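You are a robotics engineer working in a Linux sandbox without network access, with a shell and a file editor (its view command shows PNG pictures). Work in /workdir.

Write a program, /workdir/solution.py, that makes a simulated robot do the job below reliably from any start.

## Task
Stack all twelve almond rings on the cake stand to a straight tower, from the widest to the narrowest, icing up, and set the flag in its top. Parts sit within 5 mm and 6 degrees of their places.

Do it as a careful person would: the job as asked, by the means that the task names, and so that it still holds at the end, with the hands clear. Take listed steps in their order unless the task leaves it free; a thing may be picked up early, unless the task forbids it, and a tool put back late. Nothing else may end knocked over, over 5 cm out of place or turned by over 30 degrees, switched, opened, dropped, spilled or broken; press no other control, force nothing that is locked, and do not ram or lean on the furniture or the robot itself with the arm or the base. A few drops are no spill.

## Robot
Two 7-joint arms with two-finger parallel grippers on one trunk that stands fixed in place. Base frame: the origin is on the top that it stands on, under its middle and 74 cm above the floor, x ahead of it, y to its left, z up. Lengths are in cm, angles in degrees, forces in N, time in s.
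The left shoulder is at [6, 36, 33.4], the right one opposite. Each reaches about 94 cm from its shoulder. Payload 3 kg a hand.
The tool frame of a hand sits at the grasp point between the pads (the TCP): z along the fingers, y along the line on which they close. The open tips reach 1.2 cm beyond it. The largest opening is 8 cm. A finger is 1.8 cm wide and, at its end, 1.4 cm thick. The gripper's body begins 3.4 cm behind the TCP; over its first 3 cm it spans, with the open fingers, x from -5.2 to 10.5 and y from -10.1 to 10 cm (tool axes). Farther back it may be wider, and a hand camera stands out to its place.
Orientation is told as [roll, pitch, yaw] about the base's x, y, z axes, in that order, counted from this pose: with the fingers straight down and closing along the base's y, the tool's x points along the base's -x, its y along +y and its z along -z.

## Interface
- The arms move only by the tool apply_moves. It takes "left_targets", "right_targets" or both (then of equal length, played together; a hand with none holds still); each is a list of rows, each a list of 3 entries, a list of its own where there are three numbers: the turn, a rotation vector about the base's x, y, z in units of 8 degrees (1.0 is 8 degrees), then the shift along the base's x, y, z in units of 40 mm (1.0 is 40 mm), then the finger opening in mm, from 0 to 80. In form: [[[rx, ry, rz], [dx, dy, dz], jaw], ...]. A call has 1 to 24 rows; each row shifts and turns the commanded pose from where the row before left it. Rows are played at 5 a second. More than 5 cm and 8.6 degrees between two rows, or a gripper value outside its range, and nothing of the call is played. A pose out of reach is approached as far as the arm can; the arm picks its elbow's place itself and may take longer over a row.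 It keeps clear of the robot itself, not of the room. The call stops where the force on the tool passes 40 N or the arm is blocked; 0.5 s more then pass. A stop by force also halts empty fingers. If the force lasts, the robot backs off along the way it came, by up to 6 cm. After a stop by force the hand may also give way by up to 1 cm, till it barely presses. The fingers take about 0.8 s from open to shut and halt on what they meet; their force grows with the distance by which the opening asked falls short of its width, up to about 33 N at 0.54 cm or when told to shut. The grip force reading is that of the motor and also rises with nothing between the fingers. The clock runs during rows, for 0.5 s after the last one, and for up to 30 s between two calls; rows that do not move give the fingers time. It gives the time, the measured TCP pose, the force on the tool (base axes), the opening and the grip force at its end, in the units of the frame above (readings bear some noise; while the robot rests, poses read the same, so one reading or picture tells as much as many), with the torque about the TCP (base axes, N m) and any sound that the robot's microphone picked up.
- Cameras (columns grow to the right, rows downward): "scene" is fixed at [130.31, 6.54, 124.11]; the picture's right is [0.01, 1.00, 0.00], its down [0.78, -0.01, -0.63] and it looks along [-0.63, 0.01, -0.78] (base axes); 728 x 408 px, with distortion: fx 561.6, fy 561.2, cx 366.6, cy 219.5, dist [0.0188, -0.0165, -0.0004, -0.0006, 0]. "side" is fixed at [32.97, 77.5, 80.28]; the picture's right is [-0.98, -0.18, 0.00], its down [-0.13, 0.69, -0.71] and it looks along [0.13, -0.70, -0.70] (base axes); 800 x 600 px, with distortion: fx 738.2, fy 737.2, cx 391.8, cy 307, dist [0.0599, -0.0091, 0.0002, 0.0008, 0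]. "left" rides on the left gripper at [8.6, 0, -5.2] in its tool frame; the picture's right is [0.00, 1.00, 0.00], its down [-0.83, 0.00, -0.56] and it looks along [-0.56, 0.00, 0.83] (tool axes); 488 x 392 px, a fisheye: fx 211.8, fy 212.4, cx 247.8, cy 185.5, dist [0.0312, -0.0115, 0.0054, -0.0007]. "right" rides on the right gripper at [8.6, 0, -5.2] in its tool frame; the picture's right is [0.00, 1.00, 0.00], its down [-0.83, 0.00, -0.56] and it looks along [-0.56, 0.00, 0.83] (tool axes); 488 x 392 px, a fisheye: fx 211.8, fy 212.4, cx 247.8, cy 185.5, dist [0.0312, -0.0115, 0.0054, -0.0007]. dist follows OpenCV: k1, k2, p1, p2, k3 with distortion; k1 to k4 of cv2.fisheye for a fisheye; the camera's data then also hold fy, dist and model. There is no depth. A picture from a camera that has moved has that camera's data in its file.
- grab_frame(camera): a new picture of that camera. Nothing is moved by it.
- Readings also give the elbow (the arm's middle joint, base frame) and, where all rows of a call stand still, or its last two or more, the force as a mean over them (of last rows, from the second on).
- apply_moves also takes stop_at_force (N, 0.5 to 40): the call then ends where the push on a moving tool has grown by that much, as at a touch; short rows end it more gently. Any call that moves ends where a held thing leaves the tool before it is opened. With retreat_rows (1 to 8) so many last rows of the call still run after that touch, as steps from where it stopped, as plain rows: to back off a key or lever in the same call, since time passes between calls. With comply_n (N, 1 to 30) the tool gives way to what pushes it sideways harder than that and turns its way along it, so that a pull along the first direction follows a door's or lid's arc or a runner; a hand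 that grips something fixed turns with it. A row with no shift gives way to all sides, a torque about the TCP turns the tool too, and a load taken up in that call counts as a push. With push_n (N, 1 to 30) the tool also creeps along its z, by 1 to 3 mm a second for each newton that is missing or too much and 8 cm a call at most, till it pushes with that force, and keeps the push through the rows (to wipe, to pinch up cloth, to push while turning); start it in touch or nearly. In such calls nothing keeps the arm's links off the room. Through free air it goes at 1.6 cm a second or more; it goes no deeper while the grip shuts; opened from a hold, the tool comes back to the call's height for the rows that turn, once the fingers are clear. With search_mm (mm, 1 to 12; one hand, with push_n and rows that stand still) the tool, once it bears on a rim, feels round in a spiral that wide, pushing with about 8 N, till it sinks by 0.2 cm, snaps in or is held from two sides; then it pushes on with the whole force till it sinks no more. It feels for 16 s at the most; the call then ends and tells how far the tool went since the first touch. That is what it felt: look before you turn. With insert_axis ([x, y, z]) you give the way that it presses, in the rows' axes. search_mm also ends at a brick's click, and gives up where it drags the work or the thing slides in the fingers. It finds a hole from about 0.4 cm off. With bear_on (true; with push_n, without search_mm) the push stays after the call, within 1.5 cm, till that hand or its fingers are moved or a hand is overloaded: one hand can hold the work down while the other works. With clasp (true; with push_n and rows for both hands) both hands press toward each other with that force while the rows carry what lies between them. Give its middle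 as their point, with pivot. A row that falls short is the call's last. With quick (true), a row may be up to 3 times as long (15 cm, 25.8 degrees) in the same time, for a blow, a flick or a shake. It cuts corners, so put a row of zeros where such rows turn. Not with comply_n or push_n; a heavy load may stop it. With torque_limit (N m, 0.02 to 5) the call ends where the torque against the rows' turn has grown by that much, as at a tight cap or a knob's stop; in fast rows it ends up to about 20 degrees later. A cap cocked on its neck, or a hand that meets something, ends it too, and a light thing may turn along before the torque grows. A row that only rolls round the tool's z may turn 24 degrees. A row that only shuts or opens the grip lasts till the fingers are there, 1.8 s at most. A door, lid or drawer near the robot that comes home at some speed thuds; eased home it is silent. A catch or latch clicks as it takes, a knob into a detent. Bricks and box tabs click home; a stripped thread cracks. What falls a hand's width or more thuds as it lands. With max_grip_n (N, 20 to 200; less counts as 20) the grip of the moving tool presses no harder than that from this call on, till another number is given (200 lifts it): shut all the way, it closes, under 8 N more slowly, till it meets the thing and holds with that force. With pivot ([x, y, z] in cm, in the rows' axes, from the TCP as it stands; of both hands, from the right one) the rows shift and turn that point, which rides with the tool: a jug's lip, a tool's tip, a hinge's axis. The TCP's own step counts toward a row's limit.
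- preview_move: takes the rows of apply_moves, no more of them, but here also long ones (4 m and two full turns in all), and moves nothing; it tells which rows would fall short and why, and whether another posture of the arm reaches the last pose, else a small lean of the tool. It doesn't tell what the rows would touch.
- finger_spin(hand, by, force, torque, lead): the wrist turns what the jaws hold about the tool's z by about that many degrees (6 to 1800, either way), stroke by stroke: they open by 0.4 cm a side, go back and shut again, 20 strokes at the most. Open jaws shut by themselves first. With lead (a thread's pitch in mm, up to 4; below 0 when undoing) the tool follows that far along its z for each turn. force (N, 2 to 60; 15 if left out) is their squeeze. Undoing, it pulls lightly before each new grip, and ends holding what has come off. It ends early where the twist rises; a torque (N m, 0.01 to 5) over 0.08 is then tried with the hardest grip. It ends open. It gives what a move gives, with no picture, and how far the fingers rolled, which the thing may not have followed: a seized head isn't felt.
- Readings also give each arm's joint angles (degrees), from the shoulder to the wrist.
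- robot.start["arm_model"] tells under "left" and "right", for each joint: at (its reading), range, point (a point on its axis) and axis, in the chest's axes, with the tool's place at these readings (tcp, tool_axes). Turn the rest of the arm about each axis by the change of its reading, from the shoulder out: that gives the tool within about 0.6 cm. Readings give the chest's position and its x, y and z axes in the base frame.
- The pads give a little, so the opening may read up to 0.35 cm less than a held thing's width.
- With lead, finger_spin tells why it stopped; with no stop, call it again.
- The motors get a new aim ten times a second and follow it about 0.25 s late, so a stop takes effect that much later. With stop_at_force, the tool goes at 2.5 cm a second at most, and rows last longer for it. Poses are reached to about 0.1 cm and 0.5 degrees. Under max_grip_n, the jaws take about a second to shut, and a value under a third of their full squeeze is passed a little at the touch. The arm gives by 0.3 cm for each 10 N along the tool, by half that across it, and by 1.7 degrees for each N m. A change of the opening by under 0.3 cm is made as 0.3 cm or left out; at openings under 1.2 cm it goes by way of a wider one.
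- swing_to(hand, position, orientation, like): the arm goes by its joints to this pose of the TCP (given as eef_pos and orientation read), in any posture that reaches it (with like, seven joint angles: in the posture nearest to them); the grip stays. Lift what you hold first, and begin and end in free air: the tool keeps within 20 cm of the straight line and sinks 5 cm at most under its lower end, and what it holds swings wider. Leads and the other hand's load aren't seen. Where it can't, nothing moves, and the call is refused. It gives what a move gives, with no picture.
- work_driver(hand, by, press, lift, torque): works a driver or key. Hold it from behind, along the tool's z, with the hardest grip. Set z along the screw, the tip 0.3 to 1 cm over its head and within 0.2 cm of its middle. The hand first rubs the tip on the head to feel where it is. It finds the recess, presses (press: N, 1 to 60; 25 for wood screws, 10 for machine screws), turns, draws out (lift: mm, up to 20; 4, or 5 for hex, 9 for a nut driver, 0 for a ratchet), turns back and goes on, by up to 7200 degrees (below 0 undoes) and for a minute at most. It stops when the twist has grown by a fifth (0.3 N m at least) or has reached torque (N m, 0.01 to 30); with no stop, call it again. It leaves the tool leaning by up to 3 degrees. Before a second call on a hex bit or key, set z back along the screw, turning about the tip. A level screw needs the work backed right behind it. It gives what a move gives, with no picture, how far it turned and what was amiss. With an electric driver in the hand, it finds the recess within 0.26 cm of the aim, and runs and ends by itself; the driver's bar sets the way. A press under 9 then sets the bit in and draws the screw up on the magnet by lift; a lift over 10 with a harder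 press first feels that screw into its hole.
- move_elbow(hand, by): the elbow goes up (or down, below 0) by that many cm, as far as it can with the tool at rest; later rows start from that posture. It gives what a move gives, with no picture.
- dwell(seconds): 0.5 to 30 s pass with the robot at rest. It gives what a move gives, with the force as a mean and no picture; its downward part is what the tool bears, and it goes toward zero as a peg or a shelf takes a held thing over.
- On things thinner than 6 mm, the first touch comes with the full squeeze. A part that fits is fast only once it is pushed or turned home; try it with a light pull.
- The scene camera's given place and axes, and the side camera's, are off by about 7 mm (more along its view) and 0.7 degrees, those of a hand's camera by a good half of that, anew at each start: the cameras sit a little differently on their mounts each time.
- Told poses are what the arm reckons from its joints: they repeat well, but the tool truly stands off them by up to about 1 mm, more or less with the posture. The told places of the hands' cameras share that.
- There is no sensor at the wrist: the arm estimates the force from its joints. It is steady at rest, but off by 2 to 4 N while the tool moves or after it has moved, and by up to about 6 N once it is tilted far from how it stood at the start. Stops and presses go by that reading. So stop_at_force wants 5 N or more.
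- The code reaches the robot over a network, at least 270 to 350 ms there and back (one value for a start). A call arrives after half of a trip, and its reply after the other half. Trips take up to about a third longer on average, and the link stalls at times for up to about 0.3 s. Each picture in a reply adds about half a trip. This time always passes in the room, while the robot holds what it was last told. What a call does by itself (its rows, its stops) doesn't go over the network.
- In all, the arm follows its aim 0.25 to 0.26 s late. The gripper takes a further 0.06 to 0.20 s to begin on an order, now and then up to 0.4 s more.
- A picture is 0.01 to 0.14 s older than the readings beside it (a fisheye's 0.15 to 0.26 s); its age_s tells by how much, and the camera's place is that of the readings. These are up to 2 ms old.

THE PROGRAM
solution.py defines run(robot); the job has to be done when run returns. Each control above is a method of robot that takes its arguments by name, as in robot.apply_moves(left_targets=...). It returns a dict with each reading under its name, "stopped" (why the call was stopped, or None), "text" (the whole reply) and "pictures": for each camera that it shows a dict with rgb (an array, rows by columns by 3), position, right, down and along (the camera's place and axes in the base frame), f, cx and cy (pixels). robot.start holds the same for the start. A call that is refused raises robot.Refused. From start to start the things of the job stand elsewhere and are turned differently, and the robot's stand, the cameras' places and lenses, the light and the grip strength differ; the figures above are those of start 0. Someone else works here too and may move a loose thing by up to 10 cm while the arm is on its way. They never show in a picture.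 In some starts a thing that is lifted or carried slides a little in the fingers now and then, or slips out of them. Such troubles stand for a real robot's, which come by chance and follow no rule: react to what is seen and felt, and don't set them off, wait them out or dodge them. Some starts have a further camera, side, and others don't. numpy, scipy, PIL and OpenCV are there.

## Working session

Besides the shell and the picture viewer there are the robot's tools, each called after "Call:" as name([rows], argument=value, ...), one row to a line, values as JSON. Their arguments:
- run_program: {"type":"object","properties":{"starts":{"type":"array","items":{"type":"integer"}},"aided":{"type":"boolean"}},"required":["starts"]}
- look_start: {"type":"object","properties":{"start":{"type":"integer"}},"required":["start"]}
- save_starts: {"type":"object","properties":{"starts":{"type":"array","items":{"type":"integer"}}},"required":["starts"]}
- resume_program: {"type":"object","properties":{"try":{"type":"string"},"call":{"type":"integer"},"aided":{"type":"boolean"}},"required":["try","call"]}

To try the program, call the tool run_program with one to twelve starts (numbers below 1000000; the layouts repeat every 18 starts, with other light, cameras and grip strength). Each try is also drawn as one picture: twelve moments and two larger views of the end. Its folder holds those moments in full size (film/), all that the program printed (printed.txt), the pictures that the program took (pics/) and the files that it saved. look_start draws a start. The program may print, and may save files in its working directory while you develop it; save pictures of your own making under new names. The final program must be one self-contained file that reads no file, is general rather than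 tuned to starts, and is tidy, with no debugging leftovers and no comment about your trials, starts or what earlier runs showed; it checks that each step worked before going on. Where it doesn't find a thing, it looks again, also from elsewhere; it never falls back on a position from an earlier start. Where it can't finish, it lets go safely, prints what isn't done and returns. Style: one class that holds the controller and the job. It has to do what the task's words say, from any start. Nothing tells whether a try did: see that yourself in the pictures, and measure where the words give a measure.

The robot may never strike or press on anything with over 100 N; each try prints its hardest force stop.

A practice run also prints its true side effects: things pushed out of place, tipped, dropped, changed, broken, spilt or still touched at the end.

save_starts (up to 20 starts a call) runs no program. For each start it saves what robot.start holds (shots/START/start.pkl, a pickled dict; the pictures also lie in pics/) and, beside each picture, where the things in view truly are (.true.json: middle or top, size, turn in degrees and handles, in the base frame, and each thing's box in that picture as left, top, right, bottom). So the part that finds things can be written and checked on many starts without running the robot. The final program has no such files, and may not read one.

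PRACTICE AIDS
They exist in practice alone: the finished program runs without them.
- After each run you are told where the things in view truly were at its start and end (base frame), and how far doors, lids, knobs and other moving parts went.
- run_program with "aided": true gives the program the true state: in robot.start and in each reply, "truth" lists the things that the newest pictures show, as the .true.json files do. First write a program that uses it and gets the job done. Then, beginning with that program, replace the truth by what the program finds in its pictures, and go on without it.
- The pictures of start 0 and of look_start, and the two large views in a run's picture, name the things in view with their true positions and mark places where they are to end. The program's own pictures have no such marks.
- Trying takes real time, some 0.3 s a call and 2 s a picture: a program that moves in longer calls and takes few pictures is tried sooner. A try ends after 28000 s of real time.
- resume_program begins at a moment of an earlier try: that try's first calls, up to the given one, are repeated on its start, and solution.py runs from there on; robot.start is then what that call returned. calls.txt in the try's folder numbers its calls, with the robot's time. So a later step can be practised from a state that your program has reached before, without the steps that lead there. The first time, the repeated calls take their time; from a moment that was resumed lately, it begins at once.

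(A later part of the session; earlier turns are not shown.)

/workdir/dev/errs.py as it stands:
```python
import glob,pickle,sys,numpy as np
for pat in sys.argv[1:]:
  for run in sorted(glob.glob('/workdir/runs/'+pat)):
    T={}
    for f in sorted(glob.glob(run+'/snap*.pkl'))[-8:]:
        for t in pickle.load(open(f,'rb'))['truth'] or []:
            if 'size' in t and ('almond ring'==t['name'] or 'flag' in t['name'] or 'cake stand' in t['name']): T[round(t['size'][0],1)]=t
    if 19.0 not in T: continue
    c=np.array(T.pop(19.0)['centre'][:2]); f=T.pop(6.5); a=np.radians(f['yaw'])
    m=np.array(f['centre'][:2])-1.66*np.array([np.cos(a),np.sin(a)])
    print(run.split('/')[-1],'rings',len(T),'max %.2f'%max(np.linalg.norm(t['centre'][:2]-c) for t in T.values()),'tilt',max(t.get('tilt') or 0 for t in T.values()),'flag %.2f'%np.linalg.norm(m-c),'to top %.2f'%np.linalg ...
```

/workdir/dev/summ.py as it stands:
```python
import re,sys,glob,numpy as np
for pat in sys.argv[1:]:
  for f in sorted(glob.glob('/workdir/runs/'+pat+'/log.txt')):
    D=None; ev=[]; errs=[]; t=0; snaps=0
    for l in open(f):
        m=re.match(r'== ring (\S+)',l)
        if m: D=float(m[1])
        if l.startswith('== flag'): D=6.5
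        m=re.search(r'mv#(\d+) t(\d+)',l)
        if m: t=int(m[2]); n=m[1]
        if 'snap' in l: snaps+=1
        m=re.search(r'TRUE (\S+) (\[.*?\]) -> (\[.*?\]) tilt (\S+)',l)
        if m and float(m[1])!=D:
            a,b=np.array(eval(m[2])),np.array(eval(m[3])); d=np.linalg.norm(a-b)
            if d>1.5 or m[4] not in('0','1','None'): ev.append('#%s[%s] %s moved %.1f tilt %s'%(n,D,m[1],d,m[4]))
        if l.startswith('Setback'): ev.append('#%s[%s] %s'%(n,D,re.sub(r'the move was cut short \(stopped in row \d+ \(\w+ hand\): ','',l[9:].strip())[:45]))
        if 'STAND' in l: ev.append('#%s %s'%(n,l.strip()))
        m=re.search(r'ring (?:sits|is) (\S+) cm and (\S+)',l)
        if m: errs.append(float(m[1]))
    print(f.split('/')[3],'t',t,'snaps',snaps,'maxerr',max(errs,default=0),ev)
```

Call:
run_program(starts=[76,77,78,79,80,81,82,83,84,85,86,87], aided=true)

```text
start 76: the program ran to its end; ended at 608 s after 374 calls; force stops 1, the hardest at 40 N; side effects: none; picture: runs/081_start76/film.png
truly, at the start (base frame, cm): china cake stand middle [37.9, 6.4, 1.7], turned 50.0 degrees; almond ring middle [8.6, -15.4, 1.1], turned 48.0 degrees; almond ring middle [60.0, 36.7, 1.1], turned 81.0 degrees; almond ring middle [28.5, -13.9, 1.1], turned 122.0 degrees; almond ring middle [60.4, 17.1, 1.1], turned 155.0 degrees; almond ring middle [71.5, 27.0, 1.1], turned -168.0 degrees; almond ring middle [17.8, -2.7, 1.1], turned -127.0 degrees; almond ring middle [48.4, 28.3, 1.1], turned -94.0 degrees; almond ring middle [18.8, -29.2, 1.1], turned 118.0 degrees; almond ring middle [8.6, -15.4, 1.1], turned -16.0 degrees; almond ring middle [60.0, 36.7, 1.1], turned 17.0 degrees; almond ring middle [28.5, -13.9, 1.1], turned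 58.0 degrees; almond ring middle [60.4, 17.1, 1.1], turned 91.0 degrees; marzipan top with flag middle [51.6, 19.5, 4.2], turned 54.0 degrees; almond ring tray middle [59.6, 26.9, 0.7], turned 44.0 degrees
truly, at the end (base frame, cm): china cake stand middle [37.9, 6.4, 1.7], turned 50.0 degrees; almond ring middle [37.9, 6.3, 4.1], turned 92.0 degrees; almond ring middle [37.9, 6.3, 5.4], turned 36.0 degrees; almond ring middle [37.9, 6.3, 6.7], turned 144.0 degrees; almond ring middle [37.9, 6.4, 8.0], turned 128.0 degrees; almond ring middle [37.9, 6.4, 9.3], turned 160.0 degrees; almond ring middle [37.9, 6.5, 10.5], turned -78.0 degrees; almond ring middle [37.9, 6.4, 11.8], turned -132.0 degrees; almond ring middle [37.9, 6.3, 13.1], turned 144.0 degrees; almond ring middle [37.9, 6.3, 14.4], turned 27.0 degrees; almond ring middle [37.9, 6.5, 15.7], turned -20.0 degrees; almond ring middle [37.9, 6.4, 17.0], turned 67.0 degrees; almond ring middle [37.9, 6.4, 18.3], turned 69.0 degrees; marzipan top with flag middle [39.0, 7.4, 21.8], turned 43.0 degrees; almond ring sheet middle [18.1, -14.8, 0.4], turned 48.0 degrees
truly, parts that move: pink cake box left front ear turns from 90 (shut) to 0 (open) degrees: -0 at the start, -0 to -0 on the way, -0 at the end; pink cake box right front ear turns from 90 (shut) to 0 (open) degrees: -0 at the start, -0 to -0 on the way, -0 at the end
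Setback: the move was cut short (stopped in row 11 (left hand): the held thing left the tool; the commanded pose is now the measured one).
Setback: the move was cut short (stopped in row 3 (left hand): the force on the tool passed its limit at 40 N (the readings are from after the stop); 
The flag is 24.69 cm and 1.1 degrees off its place.
The flag is 0.18 cm and 1.3 degrees off its place.
The tower stands and the flag is set.

start 77: the program ran to its end; ended at 586 s after 372 calls; force stops 0; side effects: none; picture: runs/081_start77/film.png
truly, at the start (base frame, cm): china cake stand middle [36.3, 5.8, 1.7], turned 46.0 degrees; almond ring middle [10.1, -17.7, 1.1], turned 46.0 degrees; almond ring middle [57.9, 37.3, 1.1], turned 87.0 degrees; almond ring middle [30.0, -16.9, 1.1], turned 120.0 degrees; almond ring middle [60.4, 17.8, 1.1], turned 161.0 degrees; almond ring middle [70.3, 28.9, 1.1], turned -162.0 degrees; almond ring middle [19.7, -5.4, 1.1], turned -129.0 degrees; almond ring middle [47.3, 27.7, 1.1], turned -88.0 degrees; almond ring middle [19.8, -29.9, 1.1], turned -55.0 degrees; almond ring middle [10.1, -17.7, 1.1], turned -18.0 degrees; almond ring middle [57.9, 37.3, 1.1], turned 23.0 degrees; almond ring middle [30.0, -16.9, 1.1], turned 56.0 degrees; almond ring middle [60.4, 17.8, 1.1], turned 97.0 degrees; marzipan top with flag middle [51.4, 19.3, 4.2], turned 60.0 degrees; almond ring tray middle [58.5, 27.5, 0.7], turned 50.0 degrees; almond ring sheet middle [19.5, -17.4, 0.4], turned 46.0 degrees
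truly, at the end (base frame, cm): china cake stand middle [36.3, 5.8, 1.7], turned 46.0 degrees; almond ring middle [36.3, 5.8, 4.1], turned 89.0 degrees; almond ring middle [36.3, 5.8, 5.4], turned 51.0 degrees; almond ring middle [36.4, 5.8, 6.7], turned 140.0 degrees; almond ring middle [36.3, 5.7, 8.0], turned 126.0 degrees; almond ring middle [36.4, 5.8, 9.3], turned 161.0 degrees; almond ring middle [36.4, 5.9, 10.5], turned -101.0 degrees; almond ring middle [36.3, 5.7, 11.8], turned -120.0 degrees; almond ring middle [36.3, 5.7, 13.1], turned -29.0 degrees; almond ring middle [36.3, 5.7, 14.4], turned 27.0 degrees; almond ring middle [36.3, 5.7, 15.7], turned -25.0 degrees; almond ring middle [36.3, 5.7, 17.0], turned 77.0 degrees; almond ring middle [36.3, 5.8, 18.3], turned 70.0 degrees; marzipan top with flag middle [37.5, 6.8, 21.8], turned 41.0 degrees; almond ring tray middle [58.5, 27.5, 0.7], turned 50.0 degrees; almond ring sheet middle [19.5, -17.4, 0.4], turned 46.0 degrees
Setback: the move was cut short (stopped in row 4 (left hand): the held thing left the tool; the commanded pose is now the measured one).
The flag is 25.56 cm and 0.8 degrees off its place.
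The flag is 0.37 cm and 1.2 degrees off its place.
The tower stands and the flag is set.

start 78: the program ran to its end; ended at 503 s after 325 calls; force stops 0; side effects: none; picture: runs/081_start78/film.png
truly, at the start (base frame, cm): china cake stand middle [37.1, 6.7, 1.7], turned 45.0 degrees; almond ring middle [8.8, -15.1, 1.1], turned 47.0 degrees; almond ring middle [57.5, 37.3, 1.1], turned 90.0 degrees; almond ring middle [28.8, -13.9, 1.1], turned 121.0 degrees; almond ring middle [61.1, 17.9, 1.1], turned 164.0 degrees; almond ring middle [70.4, 29.4, 1.1], turned -159.0 degrees; almond ring middle [17.0, -2.4, 1.1], turned 62.0 degrees; almond ring middle [47.4, 27.1, 1.1], turned -85.0 degrees; almond ring middle [18.8, -27.0, 1.1], turned -54.0 degrees; almond ring middle [8.8, -15.1, 1.1], turned -17.0 degrees; almond ring middle [57.5, 37.3, 1.1], turned 26.0 degrees; almond ring middle [28.8, -13.9, 1.1], turned 57.0 degrees; almond ring middle [61.1, 17.9, 1.1], turned 100.0 degrees; marzipan top with flag middle [51.9, 18.9, 4.2], turned 63.0 degrees; almond ring tray middle [58.7, 27.4, 0.7], turned 53.0 degrees
truly, at the end (base frame, cm): china cake stand middle [37.1, 6.7, 1.7], turned 45.0 degrees; almond ring middle [37.1, 6.7, 4.1], turned 89.0 degrees; almond ring middle [37.2, 6.7, 5.4], turned 41.0 degrees; almond ring middle [37.1, 6.7, 6.7], turned 146.0 degrees; almond ring middle [37.1, 6.7, 8.0], turned 148.0 degrees; almond ring middle [37.1, 6.7, 9.3], turned 154.0 degrees; almond ring middle [37.1, 6.7, 10.5], turned 113.0 degrees; almond ring middle [37.2, 6.7, 11.8], turned -121.0 degrees; almond ring middle [37.2, 6.7, 13.1], turned -17.0 degrees; almond ring middle [37.2, 6.7, 14.4], turned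 23.0 degrees; almond ring middle [37.1, 6.7, 15.7], turned -20.0 degrees; almond ring middle [37.2, 6.7, 17.0], turned 77.0 degrees; almond ring middle [37.0, 6.7, 18.3], turned 130.0 degrees; marzipan top with flag middle [38.3, 7.8, 21.8], turned 43.0 degrees; almond ring sheet middle [18.3, -14.6, 0.4], turned 47.0 degrees
truly, parts that move: pink cake box left inner wall turns from 90 (shut) to 0 (open) degrees: 0 at the start, 0 to 0 on the way, 0 at the end; pink cake box left front ear turns from 90 (shut) to 0 (open) degrees: -0 at the start, -0 to -0 on the way, -0 at the end
The flag is 24.93 cm and 1.3 degrees off its place.
The flag is 0.10 cm and 1.1 degrees off its place.
The tower stands and the flag is set.

start 79: the program ran to its end; ended at 484 s after 307 calls; force stops 0; side effects: none; picture: runs/081_start79/film.png
truly, at the start (base frame, cm): china cake stand middle [38.4, 6.0, 1.7], turned 48.0 degrees; almond ring middle [9.2, -13.2, 1.1], turned 45.0 degrees; almond ring middle [58.7, 35.4, 1.1], turned 90.0 degrees; almond ring middle [29.1, -12.9, 1.1], turned 119.0 degrees; almond ring middle [62.0, 16.0, 1.1], turned 164.0 degrees; almond ring middle [71.5, 27.3, 1.1], turned -159.0 degrees; almond ring middle [19.2, -1.1, 1.1], turned -130.0 degrees; almond ring middle [48.5, 25.3, 1.1], turned -85.0 degrees; almond ring middle [18.2, -28.1, 1.1], turned -19.0 degrees; almond ring middle [9.2, -13.2, 1.1], turned -19.0 degrees; almond ring middle [58.7, 35.4, 1.1], turned 26.0 degrees; almond ring middle [29.1, -12.9, 1.1], turned 55.0 degrees; almond ring middle [62.0, 16.0, 1.1], turned 100.0 degrees; marzipan top with flag middle [52.9, 17.0, 4.2], turned 63.0 degrees; almond ring tray middle [59.8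, 25.5, 0.7], turned 53.0 degrees
truly, at the end (base frame, cm): china cake stand middle [38.4, 6.0, 1.7], turned 48.0 degrees; almond ring middle [38.4, 5.9, 4.1], turned 109.0 degrees; almond ring middle [38.4, 6.0, 5.4], turned 52.0 degrees; almond ring middle [38.4, 5.9, 6.7], turned 145.0 degrees; almond ring middle [38.4, 6.0, 8.0], turned 148.0 degrees; almond ring middle [38.4, 6.0, 9.3], turned 160.0 degrees; almond ring middle [38.4, 5.9, 10.5], turned -118.0 degrees; almond ring middle [38.4, 5.9, 11.8], turned -113.0 degrees; almond ring middle [38.4, 5.9, 13.1], turned 15.0 degrees; almond ring middle [38.4, 5.9, 14.4], turned 18.0 degrees; almond ring middle [38.4, 5.9, 15.7], turned -15.0 degrees; almond ring middle [38.4, 5.9, 17.0], turned 81.0 degrees; almond ring middle [38.4, 6.0, 18.3], turned 71.0 degrees; marzipan top with flag middle [39.5, 7.1, 21.8], turned 45.0 degrees; almond ring sheet middle [18.7, -13.1, 0.4], turned 45.0 degrees; almond ring tray middle [59.8, 25.5, 0.7], turned 53.0 degrees
The flag is 24.30 cm and 0.7 degrees off its place.
The flag is 0.15 cm and 1.3 degrees off its place.
The tower stands and the flag is set.

start 80: the program ran to its end; ended at 503 s after 326 calls; force stops 0; side effects: none; picture: runs/081_start80/film.png
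truly, at the start (base frame, cm): china cake stand middle [37.1, 6.7, 1.7], turned 45.0 degrees; almond ring middle [9.1, -16.1, 1.1], turned 51.0 degrees; almond ring middle [63.4, 34.4, 1.1], turned 69.0 degrees; almond ring middle [28.9, -13.7, 1.1], turned 125.0 degrees; almond ring middle [59.8, 15.1, 1.1], turned 143.0 degrees; almond ring middle [72.6, 22.5, 1.1], turned -180.0 degrees; almond ring middle [17.8, -3.0, 1.1], turned -124.0 degrees; almond ring middle [50.3, 28.5, 1.1], turned -106.0 degrees; almond ring middle [19.3, -24.2, 1.1], turned 148.0 degrees; almond ring middle [9.1, -16.1, 1.1], turned -13.0 degrees; almond ring middle [63.4, 34.4, 1.1], turned 5.0 degrees; almond ring middle [28.9, -13.7, 1.1], turned 61.0 degrees; almond ring middle [59.8, 15.1, 1.1], turned 79.0 degrees; marzipan top with flag middle [51.6, 19.2, 4.2], turned 42.0 degrees; almond ring tray middle [60.9, 24.8, 0.7], turned 32.0 degrees
truly, at the end (base frame, cm): china cake stand middle [37.1, 6.7, 1.7], turned 45.0 degrees; almond ring middle [37.2, 6.8, 4.1], turned 101.0 degrees; almond ring middle [37.2, 6.7, 5.4], turned 62.0 degrees; almond ring middle [37.1, 6.7, 6.7], turned 135.0 degrees; almond ring middle [37.1, 6.7, 8.0], turned 118.0 degrees; almond ring middle [37.1, 6.7, 9.3], turned 141.0 degrees; almond ring middle [37.1, 6.7, 10.5], turned -76.0 degrees; almond ring middle [37.1, 6.7, 11.8], turned -135.0 degrees; almond ring middle [37.1, 6.7, 13.1], turned 158.0 degrees; almond ring middle [37.1, 6.6, 14.4], turned 30.0 degrees; almond ring middle [37.1, 6.6, 15.7], turned -35.0 degrees; almond ring middle [37.0, 6.7, 17.0], turned 65.0 degrees; almond ring middle [37.1, 6.6, 18.3], turned 60.0 degrees; marzipan top with flag middle [38.6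, 7.5, 21.8], turned 27.0 degrees; almond ring sheet middle [18.5, -15.0, 0.4], turned 51.0 degrees
truly, parts that move: pink cake box left front ear turns from 90 (shut) to 0 (open) degrees: -0 at the start, -0 to -0 on the way, -0 at the end; pink cake box right front ear turns from 90 (shut) to 0 (open) degrees: -0 at the start, -0 to -0 on the way, -0 at the end
Setback: the move was cut short (stopped in row 4 (left hand): the held thing left the tool; the commanded pose is now the measured one).
The flag is 24.76 cm and 0.8 degrees off its place.
The flag is 0.15 cm and 2.5 degrees off its place.
The tower stands and the flag is set.

start 81: the program ran to its end; ended at 531 s after 343 calls; force stops 0; side effects: none; picture: runs/081_start81/film.png
truly, at the start (base frame, cm): china cake stand middle [38.9, 6.6, 1.7], turned 51.0 degrees; almond ring middle [11.1, -17.5, 1.1], turned 49.0 degrees; almond ring middle [59.3, 37.0, 1.1], turned 90.0 degrees; almond ring middle [30.9, -15.8, 1.1], turned 123.0 degrees; almond ring middle [62.8, 17.7, 1.1], turned 164.0 degrees; almond ring middle [72.1, 29.2, 1.1], turned -159.0 degrees; almond ring middle [20.1, -4.7, 1.1], turned -126.0 degrees; almond ring middle [49.2, 26.9, 1.1], turned -85.0 degrees; almond ring middle [23.2, -29.5, 1.1], turned -141.0 degrees; almond ring middle [11.1, -17.5, 1.1], turned -15.0 degrees; almond ring middle [59.3, 37.0, 1.1], turned 26.0 degrees; almond ring middle [30.9, -15.8, 1.1], turned 59.0 degrees; almond ring middle [62.8, 17.7, 1.1], turned 100.0 degrees; marzipan top with flag middle [53.7, 18.7, 4.2], turned 63.0 degrees; almond ring tray middle [60.4, 27.2, 0.7], turned 53.0 degrees
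truly, at the end (base frame, cm): china cake stand middle [38.9, 6.6, 1.7], turned 51.0 degrees; almond ring middle [38.9, 6.6, 4.1], turned 104.0 degrees; almond ring middle [38.9, 6.5, 5.4], turned 48.0 degrees; almond ring middle [38.9, 6.6, 6.7], turned 150.0 degrees; almond ring middle [38.9, 6.5, 8.0], turned 140.0 degrees; almond ring middle [38.9, 6.5, 9.3], turned 171.0 degrees; almond ring middle [39.0, 6.5, 10.5], turned -100.0 degrees; almond ring middle [38.9, 6.5, 11.8], turned -119.0 degrees; almond ring middle [38.9, 6.5, 13.1], turned -111.0 degrees; almond ring middle [38.9, 6.5, 14.4], turned 32.0 degrees; almond ring middle [38.9, 6.5, 15.7], turned -20.0 degrees; almond ring middle [38.9, 6.6, 17.0], turned 82.0 degrees; almond ring middle [38.9, 6.5, 18.3], turned 130.0 degrees; marzipan top with flag middle [40.0, 7.6, 21.8], turned 43.0 degrees; almond ring sheet middle [20.5, -16.8, 0.4], turned 49.0 degrees
The flag is 24.85 cm and 0.7 degrees off its place.
The flag is 0.19 cm and 1.5 degrees off its place.
The tower stands and the flag is set.

start 82: the program ran to its end; ended at 551 s after 346 calls; force stops 0; side effects: none; picture: runs/081_start82/film.png
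truly, at the start (base frame, cm): china cake stand middle [37.1, 6.7, 1.7], turned 45.0 degrees; almond ring middle [9.5, -16.1, 1.1], turned 50.0 degrees; almond ring middle [58.3, 35.0, 1.1], turned 92.0 degrees; almond ring middle [29.3, -14.0, 1.1], turned 124.0 degrees; almond ring middle [62.6, 15.8, 1.1], turned 166.0 degrees; almond ring middle [71.5, 27.7, 1.1], turned -157.0 degrees; almond ring middle [18.3, -3.1, 1.1], turned -125.0 degrees; almond ring middle [48.6, 24.5, 1.1], turned -83.0 degrees; almond ring middle [18.5, -29.1, 1.1], turned -116.0 degrees; almond ring middle [9.5, -16.1, 1.1], turned -14.0 degrees; almond ring middle [58.3, 35.0, 1.1], turned 28.0 degrees; almond ring middle [29.3, -14.0, 1.1], turned 60.0 degrees; almond ring middle [62.6, 15.8, 1.1], turned 102.0 degrees; marzipan top with flag middle [53.4, 16.5, 4.2], turned 65.0 degrees; almond ring tray middle [59.8, 25.3, 0.7], turned 55.0 degrees
truly, at the end (base frame, cm): china cake stand middle [37.1, 6.7, 1.7], turned 45.0 degrees; almond ring middle [37.2, 6.7, 4.1], turned 95.0 degrees; almond ring middle [37.2, 6.7, 5.4], turned 57.0 degrees; almond ring middle [37.2, 6.7, 6.7], turned 145.0 degrees; almond ring middle [37.1, 6.7, 8.0], turned 148.0 degrees; almond ring middle [37.2, 6.7, 9.3], turned 158.0 degrees; almond ring middle [37.1, 6.8, 10.5], turned -79.0 degrees; almond ring middle [37.1, 6.7, 11.8], turned -104.0 degrees; almond ring middle [37.1, 6.6, 13.1], turned -82.0 degrees; almond ring middle [37.2, 6.6, 14.4], turned 25.0 degrees; almond ring middle [37.2, 6.6, 15.7], turned -15.0 degrees; almond ring middle [37.2, 6.6, 17.0], turned 82.0 degrees; almond ring middle [37.1, 6.7, 18.3], turned 85.0 degrees; marzipan top with flag middle [38.2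, 7.8, 21.8], turned 45.0 degrees; almond ring sheet middle [18.9, -15.2, 0.4], turned 50.0 degrees
The flag is 24.93 cm and 0.6 degrees off its place.
The flag is 0.23 cm and 0.8 degrees off its place.
The tower stands and the flag is set.

start 83: the program ran to its end; ended at 510 s after 325 calls; force stops 0; side effects: none; picture: runs/081_start83/film.png
truly, at the start (base frame, cm): china cake stand middle [38.3, 5.6, 1.7], turned -129.0 degrees; almond ring middle [9.6, -17.3, 1.1], turned 49.0 degrees; almond ring middle [62.6, 36.4, 1.1], turned 74.0 degrees; almond ring middle [29.5, -15.4, 1.1], turned 123.0 degrees; almond ring middle [60.6, 16.8, 1.1], turned 148.0 degrees; almond ring middle [72.8, 25.2, 1.1], turned -175.0 degrees; almond ring middle [18.6, -4.5, 1.1], turned -126.0 degrees; almond ring middle [50.1, 29.4, 1.1], turned -101.0 degrees; almond ring middle [21.5, -28.1, 1.1], turned 28.0 degrees; almond ring middle [9.6, -17.3, 1.1], turned -15.0 degrees; almond ring middle [62.6, 36.4, 1.1], turned 10.0 degrees; almond ring middle [29.5, -15.4, 1.1], turned 59.0 degrees; almond ring middle [60.6, 16.8, 1.1], turned 84.0 degrees; marzipan top with flag middle [52.2, 20.3, 4.2], turned 47.0 degrees; almond ring tray middle [61.0, 26.6, 0.7], turned 37.0 degrees; almond ring sheet middle [19.1, -16.5, 0.4], turned 49.0 degrees
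truly, at the end (base frame, cm): china cake stand middle [38.3, 5.6, 1.7], turned -129.0 degrees; almond ring middle [38.3, 5.6, 4.1], turned 92.0 degrees; almond ring middle [38.2, 5.5, 5.4], turned 22.0 degrees; almond ring middle [38.3, 5.5, 6.7], turned 150.0 degrees; almond ring middle [38.3, 5.6, 8.0], turned 120.0 degrees; almond ring middle [38.3, 5.6, 9.3], turned 145.0 degrees; almond ring middle [38.3, 5.6, 10.5], turned -92.0 degrees; almond ring middle [38.4, 5.5, 11.8], turned -128.0 degrees; almond ring middle [38.3, 5.5, 13.1], turned 58.0 degrees; almond ring middle [38.4, 5.5, 14.4], turned 35.0 degrees; almond ring middle [38.3, 5.5, 15.7], turned -35.0 degrees; almond ring middle [38.4, 5.5, 17.0], turned 77.0 degrees; almond ring middle [38.3, 5.6, 18.3], turned 55.0 degrees; marzipan top with flag middle [39.6, 6.4, 21.8], turned 28.0 degrees; almond ring sheet middle [19.1, -16.5, 0.4], turned 49.0 degrees
The flag is 25.51 cm and 0.5 degrees off its place.
The flag is 0.14 cm and 0.5 degrees off its place.
The tower stands and the flag is set.

start 84: the program ran to its end; ended at 604 s after 379 calls; force stops 0; side effects: none; picture: runs/081_start84/film.png
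truly, at the start (base frame, cm): china cake stand middle [36.0, -12.7, 1.7], turned 129.0 degrees; almond ring middle [60.3, -39.9, 1.1], turned 130.0 degrees; almond ring middle [9.6, 11.9, 1.1], turned 175.0 degrees; almond ring middle [61.6, -20.0, 1.1], turned -156.0 degrees; almond ring middle [29.2, 13.4, 1.1], turned -111.0 degrees; almond ring middle [18.7, 23.9, 1.1], turned -74.0 degrees; almond ring middle [49.0, -29.0, 1.1], turned -45.0 degrees; almond ring middle [18.8, 0.8, 1.1], turned 0.0 degrees; almond ring middle [72.1, -29.9, 1.1], turned 127.0 degrees; almond ring middle [60.3, -39.9, 1.1], turned 66.0 degrees; almond ring middle [9.6, 11.9, 1.1], turned 111.0 degrees; almond ring middle [61.6, -20.0, 1.1], turned 140.0 degrees; almond ring middle [29.2, 13.4, 1.1], turned -175.0 degrees; marzipan top with flag middle [27.4, 4.5, 4.2], turned 148.0 degrees; almond ring sheet middle [60.9, -30.4, 0.4], turned 130.0 degrees
truly, at the end (base frame, cm): china cake stand middle [36.0, -12.7, 1.7], turned 129.0 degrees; almond ring middle [36.0, -12.8, 4.1], turned 122.0 degrees; almond ring middle [36.0, -12.7, 5.4], turned 120.0 degrees; almond ring middle [36.0, -12.7, 6.7], turned -129.0 degrees; almond ring middle [36.0, -12.8, 8.0], turned -138.0 degrees; almond ring middle [36.0, -12.8, 9.3], turned 161.0 degrees; almond ring middle [36.0, -12.7, 10.5], turned -22.0 degrees; almond ring middle [36.0, -12.7, 11.8], turned -11.0 degrees; almond ring middle [36.0, -12.7, 13.1], turned 170.0 degrees; almond ring middle [35.9, -12.7, 14.4], turned 106.0 degrees; almond ring middle [35.9, -12.7, 15.7], turned 55.0 degrees; almond ring middle [35.9, -12.6, 17.0], turned 154.0 degrees; almond ring middle [35.9, -12.6, 18.3], turned 110.0 degrees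; marzipan top with flag middle [35.1, -11.2, 21.8], turned 119.0 degrees; almond ring sheet middle [60.9, -30.4, 0.4], turned 130.0 degrees
truly, parts that move: pink cake box left front ear turns from 90 (shut) to 0 (open) degrees: -0 at the start, -0 to -0 on the way, -0 at the end; pink cake box right front ear turns from 90 (shut) to 0 (open) degrees: -0 at the start, -0 to -0 on the way, -0 at the end
Setback: the move was cut short (stopped in row 5 (right hand): the held thing left the tool; the commanded pose is now the measured one).
The flag is 24.94 cm and 0.9 degrees off its place.
The flag is 0.17 cm and 2.4 degrees off its place.
The tower stands and the flag is set.

start 85: the program ran to its end; ended at 561 s after 358 calls; force stops 0; side effects: none; picture: runs/081_start85/film.png
truly, at the start (base frame, cm): china cake stand middle [36.2, 11.7, 1.7], turned 46.0 degrees; almond ring middle [7.5, -15.7, 1.1], turned 50.0 degrees; almond ring middle [58.5, 38.2, 1.1], turned 84.0 degrees; almond ring middle [27.3, -13.5, 1.1], turned 124.0 degrees; almond ring middle [59.9, 18.5, 1.1], turned 158.0 degrees; almond ring middle [70.4, 29.0, 1.1], turned -165.0 degrees; almond ring middle [16.2, -2.7, 1.1], turned -125.0 degrees; almond ring middle [46.1, 28.1, 1.1], turned -52.0 degrees; almond ring middle [18.0, -27.1, 1.1], turned -51.0 degrees; almond ring middle [7.5, -15.7, 1.1], turned -14.0 degrees; almond ring middle [58.5, 38.2, 1.1], turned 20.0 degrees; almond ring middle [27.3, -13.5, 1.1], turned 60.0 degrees; almond ring middle [59.9, 18.5, 1.1], turned 94.0 degrees; marzipan top with flag middle [51.0, 20.5, 4.2], turned 57.0 degrees; almond ring tray middle [58.6, 28.3, 0.7], turned 47.0 degrees
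truly, at the end (base frame, cm): china cake stand middle [36.2, 11.7, 1.7], turned 46.0 degrees; almond ring middle [36.2, 11.7, 4.1], turned -130.0 degrees; almond ring middle [36.1, 11.7, 5.4], turned 39.0 degrees; almond ring middle [36.1, 11.7, 6.7], turned 154.0 degrees; almond ring middle [36.1, 11.6, 8.0], turned 142.0 degrees; almond ring middle [36.1, 11.7, 9.3], turned 171.0 degrees; almond ring middle [36.1, 11.7, 10.5], turned -87.0 degrees; almond ring middle [36.1, 11.7, 11.8], turned -79.0 degrees; almond ring middle [36.1, 11.7, 13.1], turned -81.0 degrees; almond ring middle [36.2, 11.7, 14.4], turned 22.0 degrees; almond ring middle [36.2, 11.7, 15.7], turned -15.0 degrees; almond ring middle [36.2, 11.7, 17.0], turned 92.0 degrees; almond ring middle [36.2, 11.8, 18.3], turned 70.0 degrees; marzipan top with flag middle [37.3, 12.8, 21.8], turned 45.0 degrees; almond ring tray middle [58.6, 28.3, 0.7], turned 47.0 degrees
truly, parts that move: pink cake box left front ear turns from 90 (shut) to 0 (open) degrees: -0 at the start, -0 to -0 on the way, -0 at the end; pink cake box right front ear turns from 90 (shut) to 0 (open) degrees: -0 at the start, -0 to -0 on the way, -0 at the end
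The flag is 23.63 cm and 0.5 degrees off its place.
The flag is 0.26 cm and 0.4 degrees off its place.
The tower stands and the flag is set.

start 86: the program ran to its end; ended at 501 s after 338 calls; force stops 0; side effects: none; picture: runs/081_start86/film.png
truly, at the start (base frame, cm): china cake stand middle [37.1, 6.7, 1.7], turned 45.0 degrees; almond ring middle [8.7, -14.2, 1.1], turned 39.0 degrees; almond ring middle [58.9, 34.2, 1.1], turned 92.0 degrees; almond ring middle [28.6, -15.8, 1.1], turned 113.0 degrees; almond ring middle [63.0, 15.0, 1.1], turned 166.0 degrees; almond ring middle [72.0, 26.8, 1.1], turned -157.0 degrees; almond ring middle [19.8, -3.1, 1.1], turned -136.0 degrees; almond ring middle [49.1, 23.7, 1.1], turned -83.0 degrees; almond ring middle [16.9, -27.4, 1.1], turned -62.0 degrees; almond ring middle [8.7, -14.2, 1.1], turned -25.0 degrees; almond ring middle [58.9, 34.2, 1.1], turned 28.0 degrees; almond ring middle [28.6, -15.8, 1.1], turned 49.0 degrees; almond ring middle [63.0, 15.0, 1.1], turned 102.0 degrees; marzipan top with flag middle [53.9, 15.6, 4.2], turned 65.0 degrees; almond ring tray middle [60.3, 24.4, 0.7], turned 55.0 degrees
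truly, at the end (base frame, cm): china cake stand middle [37.1, 6.7, 1.7], turned 45.0 degrees; almond ring middle [37.2, 6.7, 4.1], turned 85.0 degrees; almond ring middle [37.1, 6.7, 5.4], turned 66.0 degrees; almond ring middle [37.2, 6.7, 6.7], turned 136.0 degrees; almond ring middle [37.1, 6.7, 8.0], turned 147.0 degrees; almond ring middle [37.1, 6.7, 9.3], turned 160.0 degrees; almond ring middle [37.2, 6.8, 10.5], turned -76.0 degrees; almond ring middle [37.1, 6.6, 11.8], turned -105.0 degrees; almond ring middle [37.1, 6.7, 13.1], turned -105.0 degrees; almond ring middle [37.1, 6.6, 14.4], turned 18.0 degrees; almond ring middle [37.2, 6.6, 15.7], turned -20.0 degrees; almond ring middle [37.1, 6.7, 17.0], turned 71.0 degrees; almond ring middle [37.1, 6.7, 18.3], turned 85.0 degrees; marzipan top with flag middle [38.2, 7.8, 21.8], turned 44.0 degrees; almond ring sheet middle [18.2, -15.0, 0.4], turned 39.0 degrees
Setback: the arm didn't reach its aim.
The flag is 24.94 cm and 0.0 degrees off its place.
The flag is 0.19 cm and 0.9 degrees off its place.
The tower stands and the flag is set.

start 87: the program ran to its end; ended at 503 s after 317 calls; force stops 0; side effects: none; picture: runs/081_start87/film.png
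truly, at the start (base frame, cm): china cake stand middle [38.2, 7.4, 1.7], turned 43.0 degrees; almond ring middle [10.7, -17.4, 1.1], turned 51.0 degrees; almond ring middle [58.8, 36.9, 1.1], turned 82.0 degrees; almond ring middle [30.5, -15.0, 1.1], turned 125.0 degrees; almond ring middle [59.7, 17.2, 1.1], turned 156.0 degrees; almond ring middle [70.5, 27.4, 1.1], turned -167.0 degrees; almond ring middle [19.3, -4.3, 1.1], turned -124.0 degrees; almond ring middle [47.4, 28.2, 1.1], turned -93.0 degrees; almond ring middle [21.3, -28.7, 1.1], turned -50.0 degrees; almond ring middle [10.7, -17.4, 1.1], turned -13.0 degrees; almond ring middle [58.8, 36.9, 1.1], turned 18.0 degrees; almond ring middle [30.5, -15.0, 1.1], turned 61.0 degrees; almond ring middle [59.7, 17.2, 1.1], turned 92.0 degrees; marzipan top with flag middle [50.8, 19.4, 4.2], turned 55.0 degrees; almond ring tray middle [58.6, 27.0, 0.7], turned 45.0 degrees; almond ring sheet middle [20.1, -16.3, 0.4], turned 51.0 degrees
truly, at the end (base frame, cm): china cake stand middle [38.2, 7.4, 1.7], turned 43.0 degrees; almond ring middle [38.2, 7.5, 4.1], turned 90.0 degrees; almond ring middle [38.2, 7.5, 5.4], turned 37.0 degrees; almond ring middle [38.2, 7.5, 6.7], turned 141.0 degrees; almond ring middle [38.2, 7.6, 8.0], turned 132.0 degrees; almond ring middle [38.2, 7.5, 9.3], turned 155.0 degrees; almond ring middle [38.2, 7.5, 10.5], turned -99.0 degrees; almond ring middle [38.2, 7.4, 11.8], turned -122.0 degrees; almond ring middle [38.2, 7.3, 13.1], turned -17.0 degrees; almond ring middle [38.2, 7.4, 14.4], turned 25.0 degrees; almond ring middle [38.2, 7.3, 15.7], turned -25.0 degrees; almond ring middle [38.2, 7.4, 17.0], turned 87.0 degrees; almond ring middle [38.2, 7.4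, 18.3], turned 130.0 degrees; marzipan top with flag middle [39.3, 8.4, 21.8], turned 44.0 degrees; almond ring sheet middle [20.1, -16.3, 0.4], turned 51.0 degrees; almond ring tray middle [58.6, 27.0, 0.7], turned 45.0 degrees
The flag is 23.55 cm and 0.8 degrees off its place.
The flag is 0.20 cm and 1.2 degrees off its place.
The tower stands and the flag is set.
```

```bash
cd /workdir/dev; python3 summ.py '081_*' | cut -c1-420; python3 errs.py '081_*'; n=$(grep -n "^Setback" ../runs/081_start76/log.txt | head -1 | cut -d: -f1); sed -n "$((n-8)),$((n+42))p" ../runs/081_start76/log.txt | grep -v "^      pv" | cut -c1-230
```

```text
081_start76 t 608 snaps 91 maxerr 0.26 ['#239[6.8] the held thing left the tool; the commanded p', '#277[6.0] the force on the tool passed its limit at 40 ']
081_start77 t 586 snaps 93 maxerr 0.15 ['#120[11.6] the held thing left the tool; the commanded p']
081_start78 t 502 snaps 83 maxerr 0.12 []
081_start79 t 484 snaps 80 maxerr 0.15 []
081_start80 t 503 snaps 84 maxerr 0.13 ['#246[6.0] the held thing left the tool; the commanded p']
081_start81 t 531 snaps 89 maxerr 0.11 []
081_start82 t 551 snaps 89 maxerr 0.15 []
081_start83 t 510 snaps 86 maxerr 0.14 []
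081_start84 t 603 snaps 87 maxerr 0.13 ['#242[6.8] the held thing left the tool; the commanded p']
081_start85 t 560 snaps 89 maxerr 0.15 []
081_start86 t 500 snaps 84 maxerr 0.15 ["#192[8.4] the arm didn't reach its aim."]
081_start87 t 502 snaps 82 maxerr 0.17 []
081_start76 rings 12 max 0.10 tilt 0 flag 0.17 to top 0.17 z 21.8 tilt 1
081_start77 rings 12 max 0.14 tilt 0 flag 0.10 to top 0.10 z 21.8 tilt 1
081_start78 rings 12 max 0.10 tilt 0 flag 0.04 to top 0.09 z 21.8 tilt 1
081_start79 rings 12 max 0.10 tilt 0 flag 0.10 to top 0.10 z 21.8 tilt 0
081_start80 rings 12 max 0.14 tilt 0 flag 0.05 to top 0.15 z 21.8 tilt 1
081_start81 rings 12 max 0.14 tilt 0 flag 0.17 to top 0.12 z 21.8 tilt 1
081_start82 rings 12 max 0.14 tilt 0 flag 0.10 to top 0.10 z 21.8 tilt 1
081_start83 rings 12 max 0.14 tilt 0 flag 0.17 to top 0.17 z 21.8 tilt 1
081_start84 rings 12 max 0.14 tilt 0 flag 0.11 to top 0.05 z 21.8 tilt 0
081_start85 rings 12 max 0.14 tilt 0 flag 0.10 to top 0.19 z 21.8 tilt 1
081_start86 rings 12 max 0.14 tilt 0 flag 0.11 to top 0.11 z 21.8 tilt 1
081_start87 rings 12 max 0.20 tilt 0 flag 0.18 to top 0.18 z 21.8 tilt 1
      mv#234 t376 4 [60.47, 36.93, 1.76] [0.0, 0.1, -31.8] w 6.75 6.7 F [-3.1, -1.5, 0.7] q [-26, 36, 22, 124, -32, 25, -10] pv 0
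      TRUE 6.8 [60.4, 36.9, 1.1] -> [60.4, 37.0, 4.0] tilt 0 yaw 18.0
      mv#235 t378 4 [60.46, 37.01, 4.73] [0.0, 0.1, -31.8] w 6.75 6.6 F [-2.0, -2.3, -2.4] q [-29, 32, 25, 126, -29, 28, -13] pv 0
      snap 61 ['carry_to', 'see_held_ring']
    see_held_ring follow_ring 0.98 (array([60.47, 36.97,  3.91]), np.float64(0.7))
      TRUE 6.8 [60.4, 37.0, 4.0] -> [45.4, 28.7, 1.1] tilt 0 yaw 3.0
   !! 382.3 stopped in row 11 (left hand): the held thing left the tool; the commanded pose is now the measured one | heard None | clock: 382.3
      mv#239 t382 24 [42.68, 26.19, 6.15] [0.5, -0.3, -47.6] w 6.51 0.0 F [-0.7, 0.4, -0.4] q [-26, 13, 33, 157, -35, 13, -7] pv 2
Setback: the move was cut short (stopped in row 11 (left hand): the held thing left the tool; the commanded pose is now the measured one).
      mv#240 t384 4 [42.68, 26.18, 6.16] [0.6, -0.3, -47.7] w 7.53 0.1 F [-0.9, -0.8, -1.5] q [-26, 13, 33, 157, -35, 13, -7] pv 0
      mv#241 t386 3 [42.68, 26.19, 6.15] [0.6, -0.3, -47.6] w 8.01 0.2 F [-0.9, -0.9, -1.5] q [-26, 13, 33, 157, -35, 13, -7] pv 0
      mv#242 t388 5 [42.64, 26.2, 12.14] [0.6, -0.4, -47.6] w 8.01 0.1 F [-1.1, -0.9, -0.1] q [-36, -4, 53, 160, 7, 21, -38] pv 0
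      mv#244 t392 14 [38.31, 0.1, 24.24] [0.4, 20.1, -87.4] w 8.01 0.0 F [-1.2, 1.0, 1.2] q [-17, 13, 72, 124, -25, 71, -19] pv 1
      snap 62 ['check_tower', 'look_down_at']
    check_tower find_ring 0.54 (array([38.2 ,  5.98, 13.47]), np.float64(7.0))
    check_tower find_ring 1.0 (array([37.97,  6.23, 14.2 ]), np.float64(0.8))
    check_tower find_ring 0.64 (array([38.04,  6.36, 16.48]), np.float64(22.7))
The 7.6 cm ring is 0.26 cm and 0.8 degrees off its place.
== ring 6.8
      mv#247 t398 12 [45.85, 20.71, 23.53] [0.4, 20.0, -60.1] w 8.01 0.2 F [-2.6, -0.4, 0.3] q [-37, -8, 62, 137, -5, 63, -34] pv 1
      snap 63 ['search', 'look_down_at']
      seen 6.8(45.5,28.6) 6.0(29.0,-13.8) 5.2(60.2,16.7) | stand [38.   6.3] | flag (array([50.6, 18.2,  2. ]), 56, 0.7)
      mv#250 t403 10 [45.48, 28.65, 10.77] [0.1, 0.3, -47.2] w 7.11 0.2 F [-0.4, -0.1, -1.0] q [-40, 5, 48, 156, -12, 22, -28] pv 1
      snap 64 ['pick_ring', 'approach_ring']
      seen 6.8(45.5,28.6) 6.0(29.0,-13.8) 5.2(60.2,16.7) | stand [38.   6.3] | flag (array([50.7, 18.1,  2. ]), 56, 0.86)
      mv#253 t407 8 [45.59, 28.58, 3.34] [0.3, 14.0, -67.4] w 7.11 0.0 F [-2.9, -2.1, -0.5] q [-26, 24, 34, 145, -52, 33, -13] pv 1
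      snap 65 ['pick_ring', 'approach_ring']
    approach_ring refit_ring 0.98 (array([45.54, 28.61,  0.89]), np.float64(0.8))
      mv#255 t410 5 [45.54, 28.59, 1.82] [0.3, 14.0, -67.4] w 7.11 0.2 F [-0.7, 0.1, 0.8] q [-24, 27, 31, 144, -55, 32, -11] pv 0
      mv#256 t412 4 [45.54, 28.59, 1.82] [0.2, 13.9, -67.4] w 6.75 8.9 F [-0.5, 0.2, 0.9] q [-24, 27, 31, 144, -55, 32, -11] pv 0
      TRUE 6.8 [45.5, 28.7, 1.1] -> [45.4, 28.7, 4.0] tilt 0 yaw 3.0
      mv#257 t413 4 [45.51, 28.62, 4.8] [0.3, 13.9, -67.4] w 6.75 8.9 F [-2.1, -0.3, -1.2] q [-27, 21, 36, 146, -48, 34, -16] pv 0
      snap 66 ['carry_to', 'see_held_ring']
    see_held_ring follow_ring 0.98 (array([45.56, 28.6 ,  3.83]), np.float64(0.5))
      TRUE 6.8 [45.4, 28.7, 4.0] -> [37.9, 6.4, 17.4] tilt 1 yaw -20.0
      mv#261 t419 17 [37.93, 6.28, 18.24] [0.7, 13.3, -89.7] w 6.75 9.4 F [-1.8, -0.2, -0.6] q [-19, -1, 65, 142, -12, 48, -35] pv 2
      snap 67 ['carry_to', 'see_held_ring']
    see_held_ring follow_ring 0.95 (array([38.02,  6.26, 17.27]), np.float64(0.3))
    follow_top_ring follow_ring 0.94 (array([37.98,  6.29, 14.41]), np.float64(1.0))
The 7.6 cm ring is 0.05 cm and 1.0 degrees off its place.
      TRUE 6.8 [37.9, 6.4, 17.4] -> [37.9, 6.4, 16.5] tilt 1 yaw -20.0
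      mv#263 t421 3 [37.92, 6.3, 17.34] [0.7, 13.3, -89.6] w 6.75 9.0 F [-1.9, 0.1, -0.7] q [-19, 2, 64, 142, -16, 47, -32] pv 0
      TRUE 6.8 [37.9, 6.4, 16.5] -> [37.9, 6.4, 16.0] tilt 1 yaw -20.0
      mv#264 t422 3 [37.95, 6.31, 16.77] [0.7, 13.3, -89.6] w 6.75 9.4 F [-1.5, 0.8, 0.8] q [-19, 4, 64, 142, -18, 47, -31] pv 0
      mv#265 t424 4 [37.95, 6.31, 16.76] [0.7, 13.8, -89.6] w 7.56 0.0 F [-1.8, -0.7, -0.2] q [-18, 4, 64, 142, -19, 47, -30] pv 0
      mv#266 t426 4 [37.9, 6.27, 20.77] [0.7, 13.7, -89.7] w 7.56 0.0 F [-1.9, 0.5, 0.1] q [-20, -8, 66, 141, -3, 51, -42] pv 0
      snap 68 ['next_step', 'place_ring']
    place_ring refit_ring 0.97 (array([38.  ,  6.4 , 15.65]), np.float64(0.9))
The 6.8 cm ring is 0.15 cm and 0.9 degrees off its place.
== ring 6.0
      mv#269 t431 14 [28.98, -13.88, 10.63] [0.2, 0.0, -173.6] w 7.26 0.0 F [-1.8, 0.6, -0.4] q [7, 39, 58, 124, -50, 44, -75] pv 1
```

```bash
cd /workdir/dev; n=$(grep -n "^Setback" ../runs/081_start86/log.txt | head -1 | cut -d: -f1); sed -n "$((n-8)),$((n+6))p" ../runs/081_start86/log.txt | cut -c1-330
```

```text
      snap 47 ['pick_ring', 'approach_ring']
      seen 8.4(16.9,-27.4) 7.6(8.4,-14.4) 6.8(59.0,34.5) 6.0(28.9,-15.8) 5.2(62.7,14.8) | stand [37.   6.7] | flag (array([53.1, 14.1,  2. ]), 64, 0.8)
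      pv left hand would fall short: row 5 (row 5: the arm would meet the robot's body; short by 2.1 cm and 0.0 degrees; no clear posture reaches the last pose from here; it does with the tool turned by [-15.0, 2.0, 3.0] degrees about the base axes)
      mv#190 t281 6 [15.17, -24.39, 3.49] [-0.2, -14.0, -150.1] w 2.47 0.0 F [0.1, 0.0, 3.0] q [12, 88, 74, 109, -85, 63, -32] pv 2
      snap 48 ['pick_ring', 'approach_ring']
    approach_ring refit_ring 0.95 (array([ 16.83, -27.38,   1.05]), np.float64(0.4))
   !! 282.8 None | heard None | clock: 282.8
      mv#192 t283 5 [15.17, -24.39, 3.5] [-0.2, -14.0, -150.1] w 2.47 0.1 F [0.1, 0.0, 3.0] q [12, 88, 74, 109, -85, 63, -32] pv 0
Setback: the arm didn't reach its aim.
      mv#193 t284 3 [15.17, -24.39, 3.5] [-0.2, -14.0, -150.1] w 2.96 0.1 F [0.1, -0.1, 3.0] q [12, 88, 74, 109, -85, 63, -32] pv 0
      mv#194 t286 5 [15.19, -24.45, 9.46] [-0.2, -14.0, -150.2] w 2.96 0.1 F [0.1, 0.4, 3.0] q [11, 80, 78, 111, -77, 63, -32] pv 0
      mv#196 t291 16 [37.2, 0.4, 21.7] [-0.3, 19.8, -88.4] w 2.96 0.1 F [-0.8, -1.4, 2.7] q [-26, 55, 91, 123, -57, 92, 4] pv 1
      snap 49 ['check_tower', 'look_down_at']
    check_tower find_ring 0.55 (array([37.19,  6.36, 11.26]), np.float64(2.0))
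    check_tower find_ring 0.97 (array([37.03,  6.64, 11.73]), np.float64(0.5))
```

```bash
cd /workdir/dev; n=$(grep -n "^== ring 6.0" ../runs/081_start76/log.txt | head -1 | cut -d: -f1); sed -n "$((n)),$((n+36))p" ../runs/081_start76/log.txt | cut -c1-260
```

```text
== ring 6.0
      mv#269 t431 14 [28.98, -13.88, 10.63] [0.2, 0.0, -173.6] w 7.26 0.0 F [-1.8, 0.6, -0.4] q [7, 39, 58, 124, -50, 44, -75] pv 1
      snap 69 ['pick_ring', 'approach_ring']
      seen 6.0(29.0,-13.8) 5.2(60.2,16.7) | stand [38.   6.3] | flag (array([50.7, 18.1,  2. ]), 56, 0.86)
      mv#272 t437 22 [29.04, -13.84, 3.24] [0.0, 0.2, -64.0] w 7.26 0.0 F [-1.4, -0.3, 0.3] q [31, 37, 31, 123, -39, 30, 28] pv 1
      snap 70 ['pick_ring', 'approach_ring']
    approach_ring refit_ring 0.97 (array([ 29.09, -13.88,   0.87]), np.float64(0.4))
      mv#274 t440 6 [29.08, -13.9, 1.61] [0.0, 0.2, -64.0] w 7.26 0.0 F [-1.7, -1.0, -1.0] q [32, 40, 29, 122, -41, 29, 29] pv 0
      mv#275 t442 4 [29.08, -13.89, 1.61] [0.0, 0.2, -64.0] w 5.94 4.8 F [-2.0, 0.0, -1.5] q [32, 40, 29, 122, -41, 28, 29] pv 0
      mv#276 t443 2 [29.09, -13.91, 1.63] [0.0, 0.2, -64.0] w 5.94 4.9 F [-1.6, 0.9, -0.2] q [32, 40, 29, 122, -41, 28, 29] pv 0
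   !! 445.0 stopped in row 3 (left hand): the force on the tool passed its limit at 40 N (the readings are from after the stop); the commanded pose is now the measured one | heard None | clock: 445.0
      mv#277 t445 4 [29.06, -13.9, 1.61] [0.0, 0.2, -64.1] w 5.94 8.6 F [-2.0, -0.8, -1.8] q [32, 40, 29, 122, -41, 28, 29] pv 0
Setback: the move was cut short (stopped in row 3 (left hand): the force on the tool passed its limit at 40 N (the readings are from after the stop); the commanded pose is now the measured one).
      mv#278 t447 3 [29.08, -13.9, 1.61] [0.0, 0.2, -64.0] w 6.42 0.1 F [-1.6, -0.3, -1.9] q [32, 40, 29, 122, -41, 28, 29] pv 0
      mv#279 t449 5 [29.06, -13.93, 7.61] [0.0, 0.2, -64.0] w 6.42 0.1 F [-1.9, 0.1, -0.5] q [28, 32, 36, 125, -34, 33, 24] pv 0
      mv#281 t452 11 [38.24, -0.0, 25.56] [0.1, 20.3, -87.8] w 6.42 0.0 F [-4.1, 0.0, 0.5] q [5, 5, 48, 124, -16, 70, -26] pv 1
      snap 71 ['check_tower', 'look_down_at']
    check_tower find_ring 0.62 (array([38.3 ,  6.25, 14.46]), np.float64(14.5))
    check_tower find_ring 0.97 (array([37.98,  6.39, 15.61]), np.float64(0.9))
    check_tower find_ring 0.5 (array([38.56,  6.02, 14.84]), np.float64(14.1))
The 6.8 cm ring is 0.17 cm and 0.9 degrees off its place.
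== ring 6.0
      mv#284 t458 11 [32.17, -19.34, 24.75] [-0.2, 20.3, -60.5] w 6.42 0.2 F [-1.2, -0.1, -1.2] q [30, 36, 44, 88, -20, 86, 17] pv 1
      snap 72 ['search', 'look_down_at']
      seen 6.0(28.9,-13.8) 5.2(60.2,16.7) | stand [38.   6.3] | flag (array([50.7, 18.1,  2. ]), 56, 0.86)
      mv#287 t463 9 [28.81, -13.8, 10.76] [0.0, 0.2, -84.4] w 7.23 0.1 F [-1.4, -0.9, -2.4] q [19, 30, 45, 126, -36, 38, 5] pv 1
      snap 73 ['pick_ring', 'approach_ring']
      seen 6.0(29.0,-13.9) 5.2(60.2,16.7) | stand [38.   6.3] | flag (array([50.7, 18.1,  2. ]), 56, 0.86)
      mv#290 t466 6 [29.07, -13.83, 3.08] [0.0, 0.2, -84.4] w 7.23 0.2 F [-1.2, 0.6, -1.3] q [27, 40, 35, 122, -44, 32, 11] pv 1
      snap 74 ['pick_ring', 'approach_ring']
    approach_ring refit_ring 0.93 (array([ 29.08, -14.02,   0.81]), np.float64(0.4))
      mv#292 t469 5 [29.12, -14.06, 1.62] [0.0, 0.3, -83.9] w 7.23 0.0 F [-2.7, 0.1, 1.2] q [28, 42, 33, 121, -46, 31, 12] pv 0
      mv#293 t471 4 [29.12, -14.07, 1.62] [0.0, 0.1, -83.9] w 5.97 6.3 F [-2.8, -0.6, 2.4] q [28, 42, 33, 121, -46, 31, 12] pv 0
      TRUE 6.0 [29.1, -13.8, 1.0] -> [29.1, -13.7, 4.0] tilt 0 yaw 58.0
      mv#294 t473 4 [29.13, -14.02, 4.53] [0.0, 0.2, -83.9] w 5.97 6.5 F [-0.8, -1.6, -1.6] q [26, 38, 37, 123, -43, 33, 10] pv 0
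      snap 75 ['carry_to', 'see_held_ring']
    see_held_ring follow_ring 0.94 (array([ 29.16, -13.84,   3.84]), np.float64(0.8))
```

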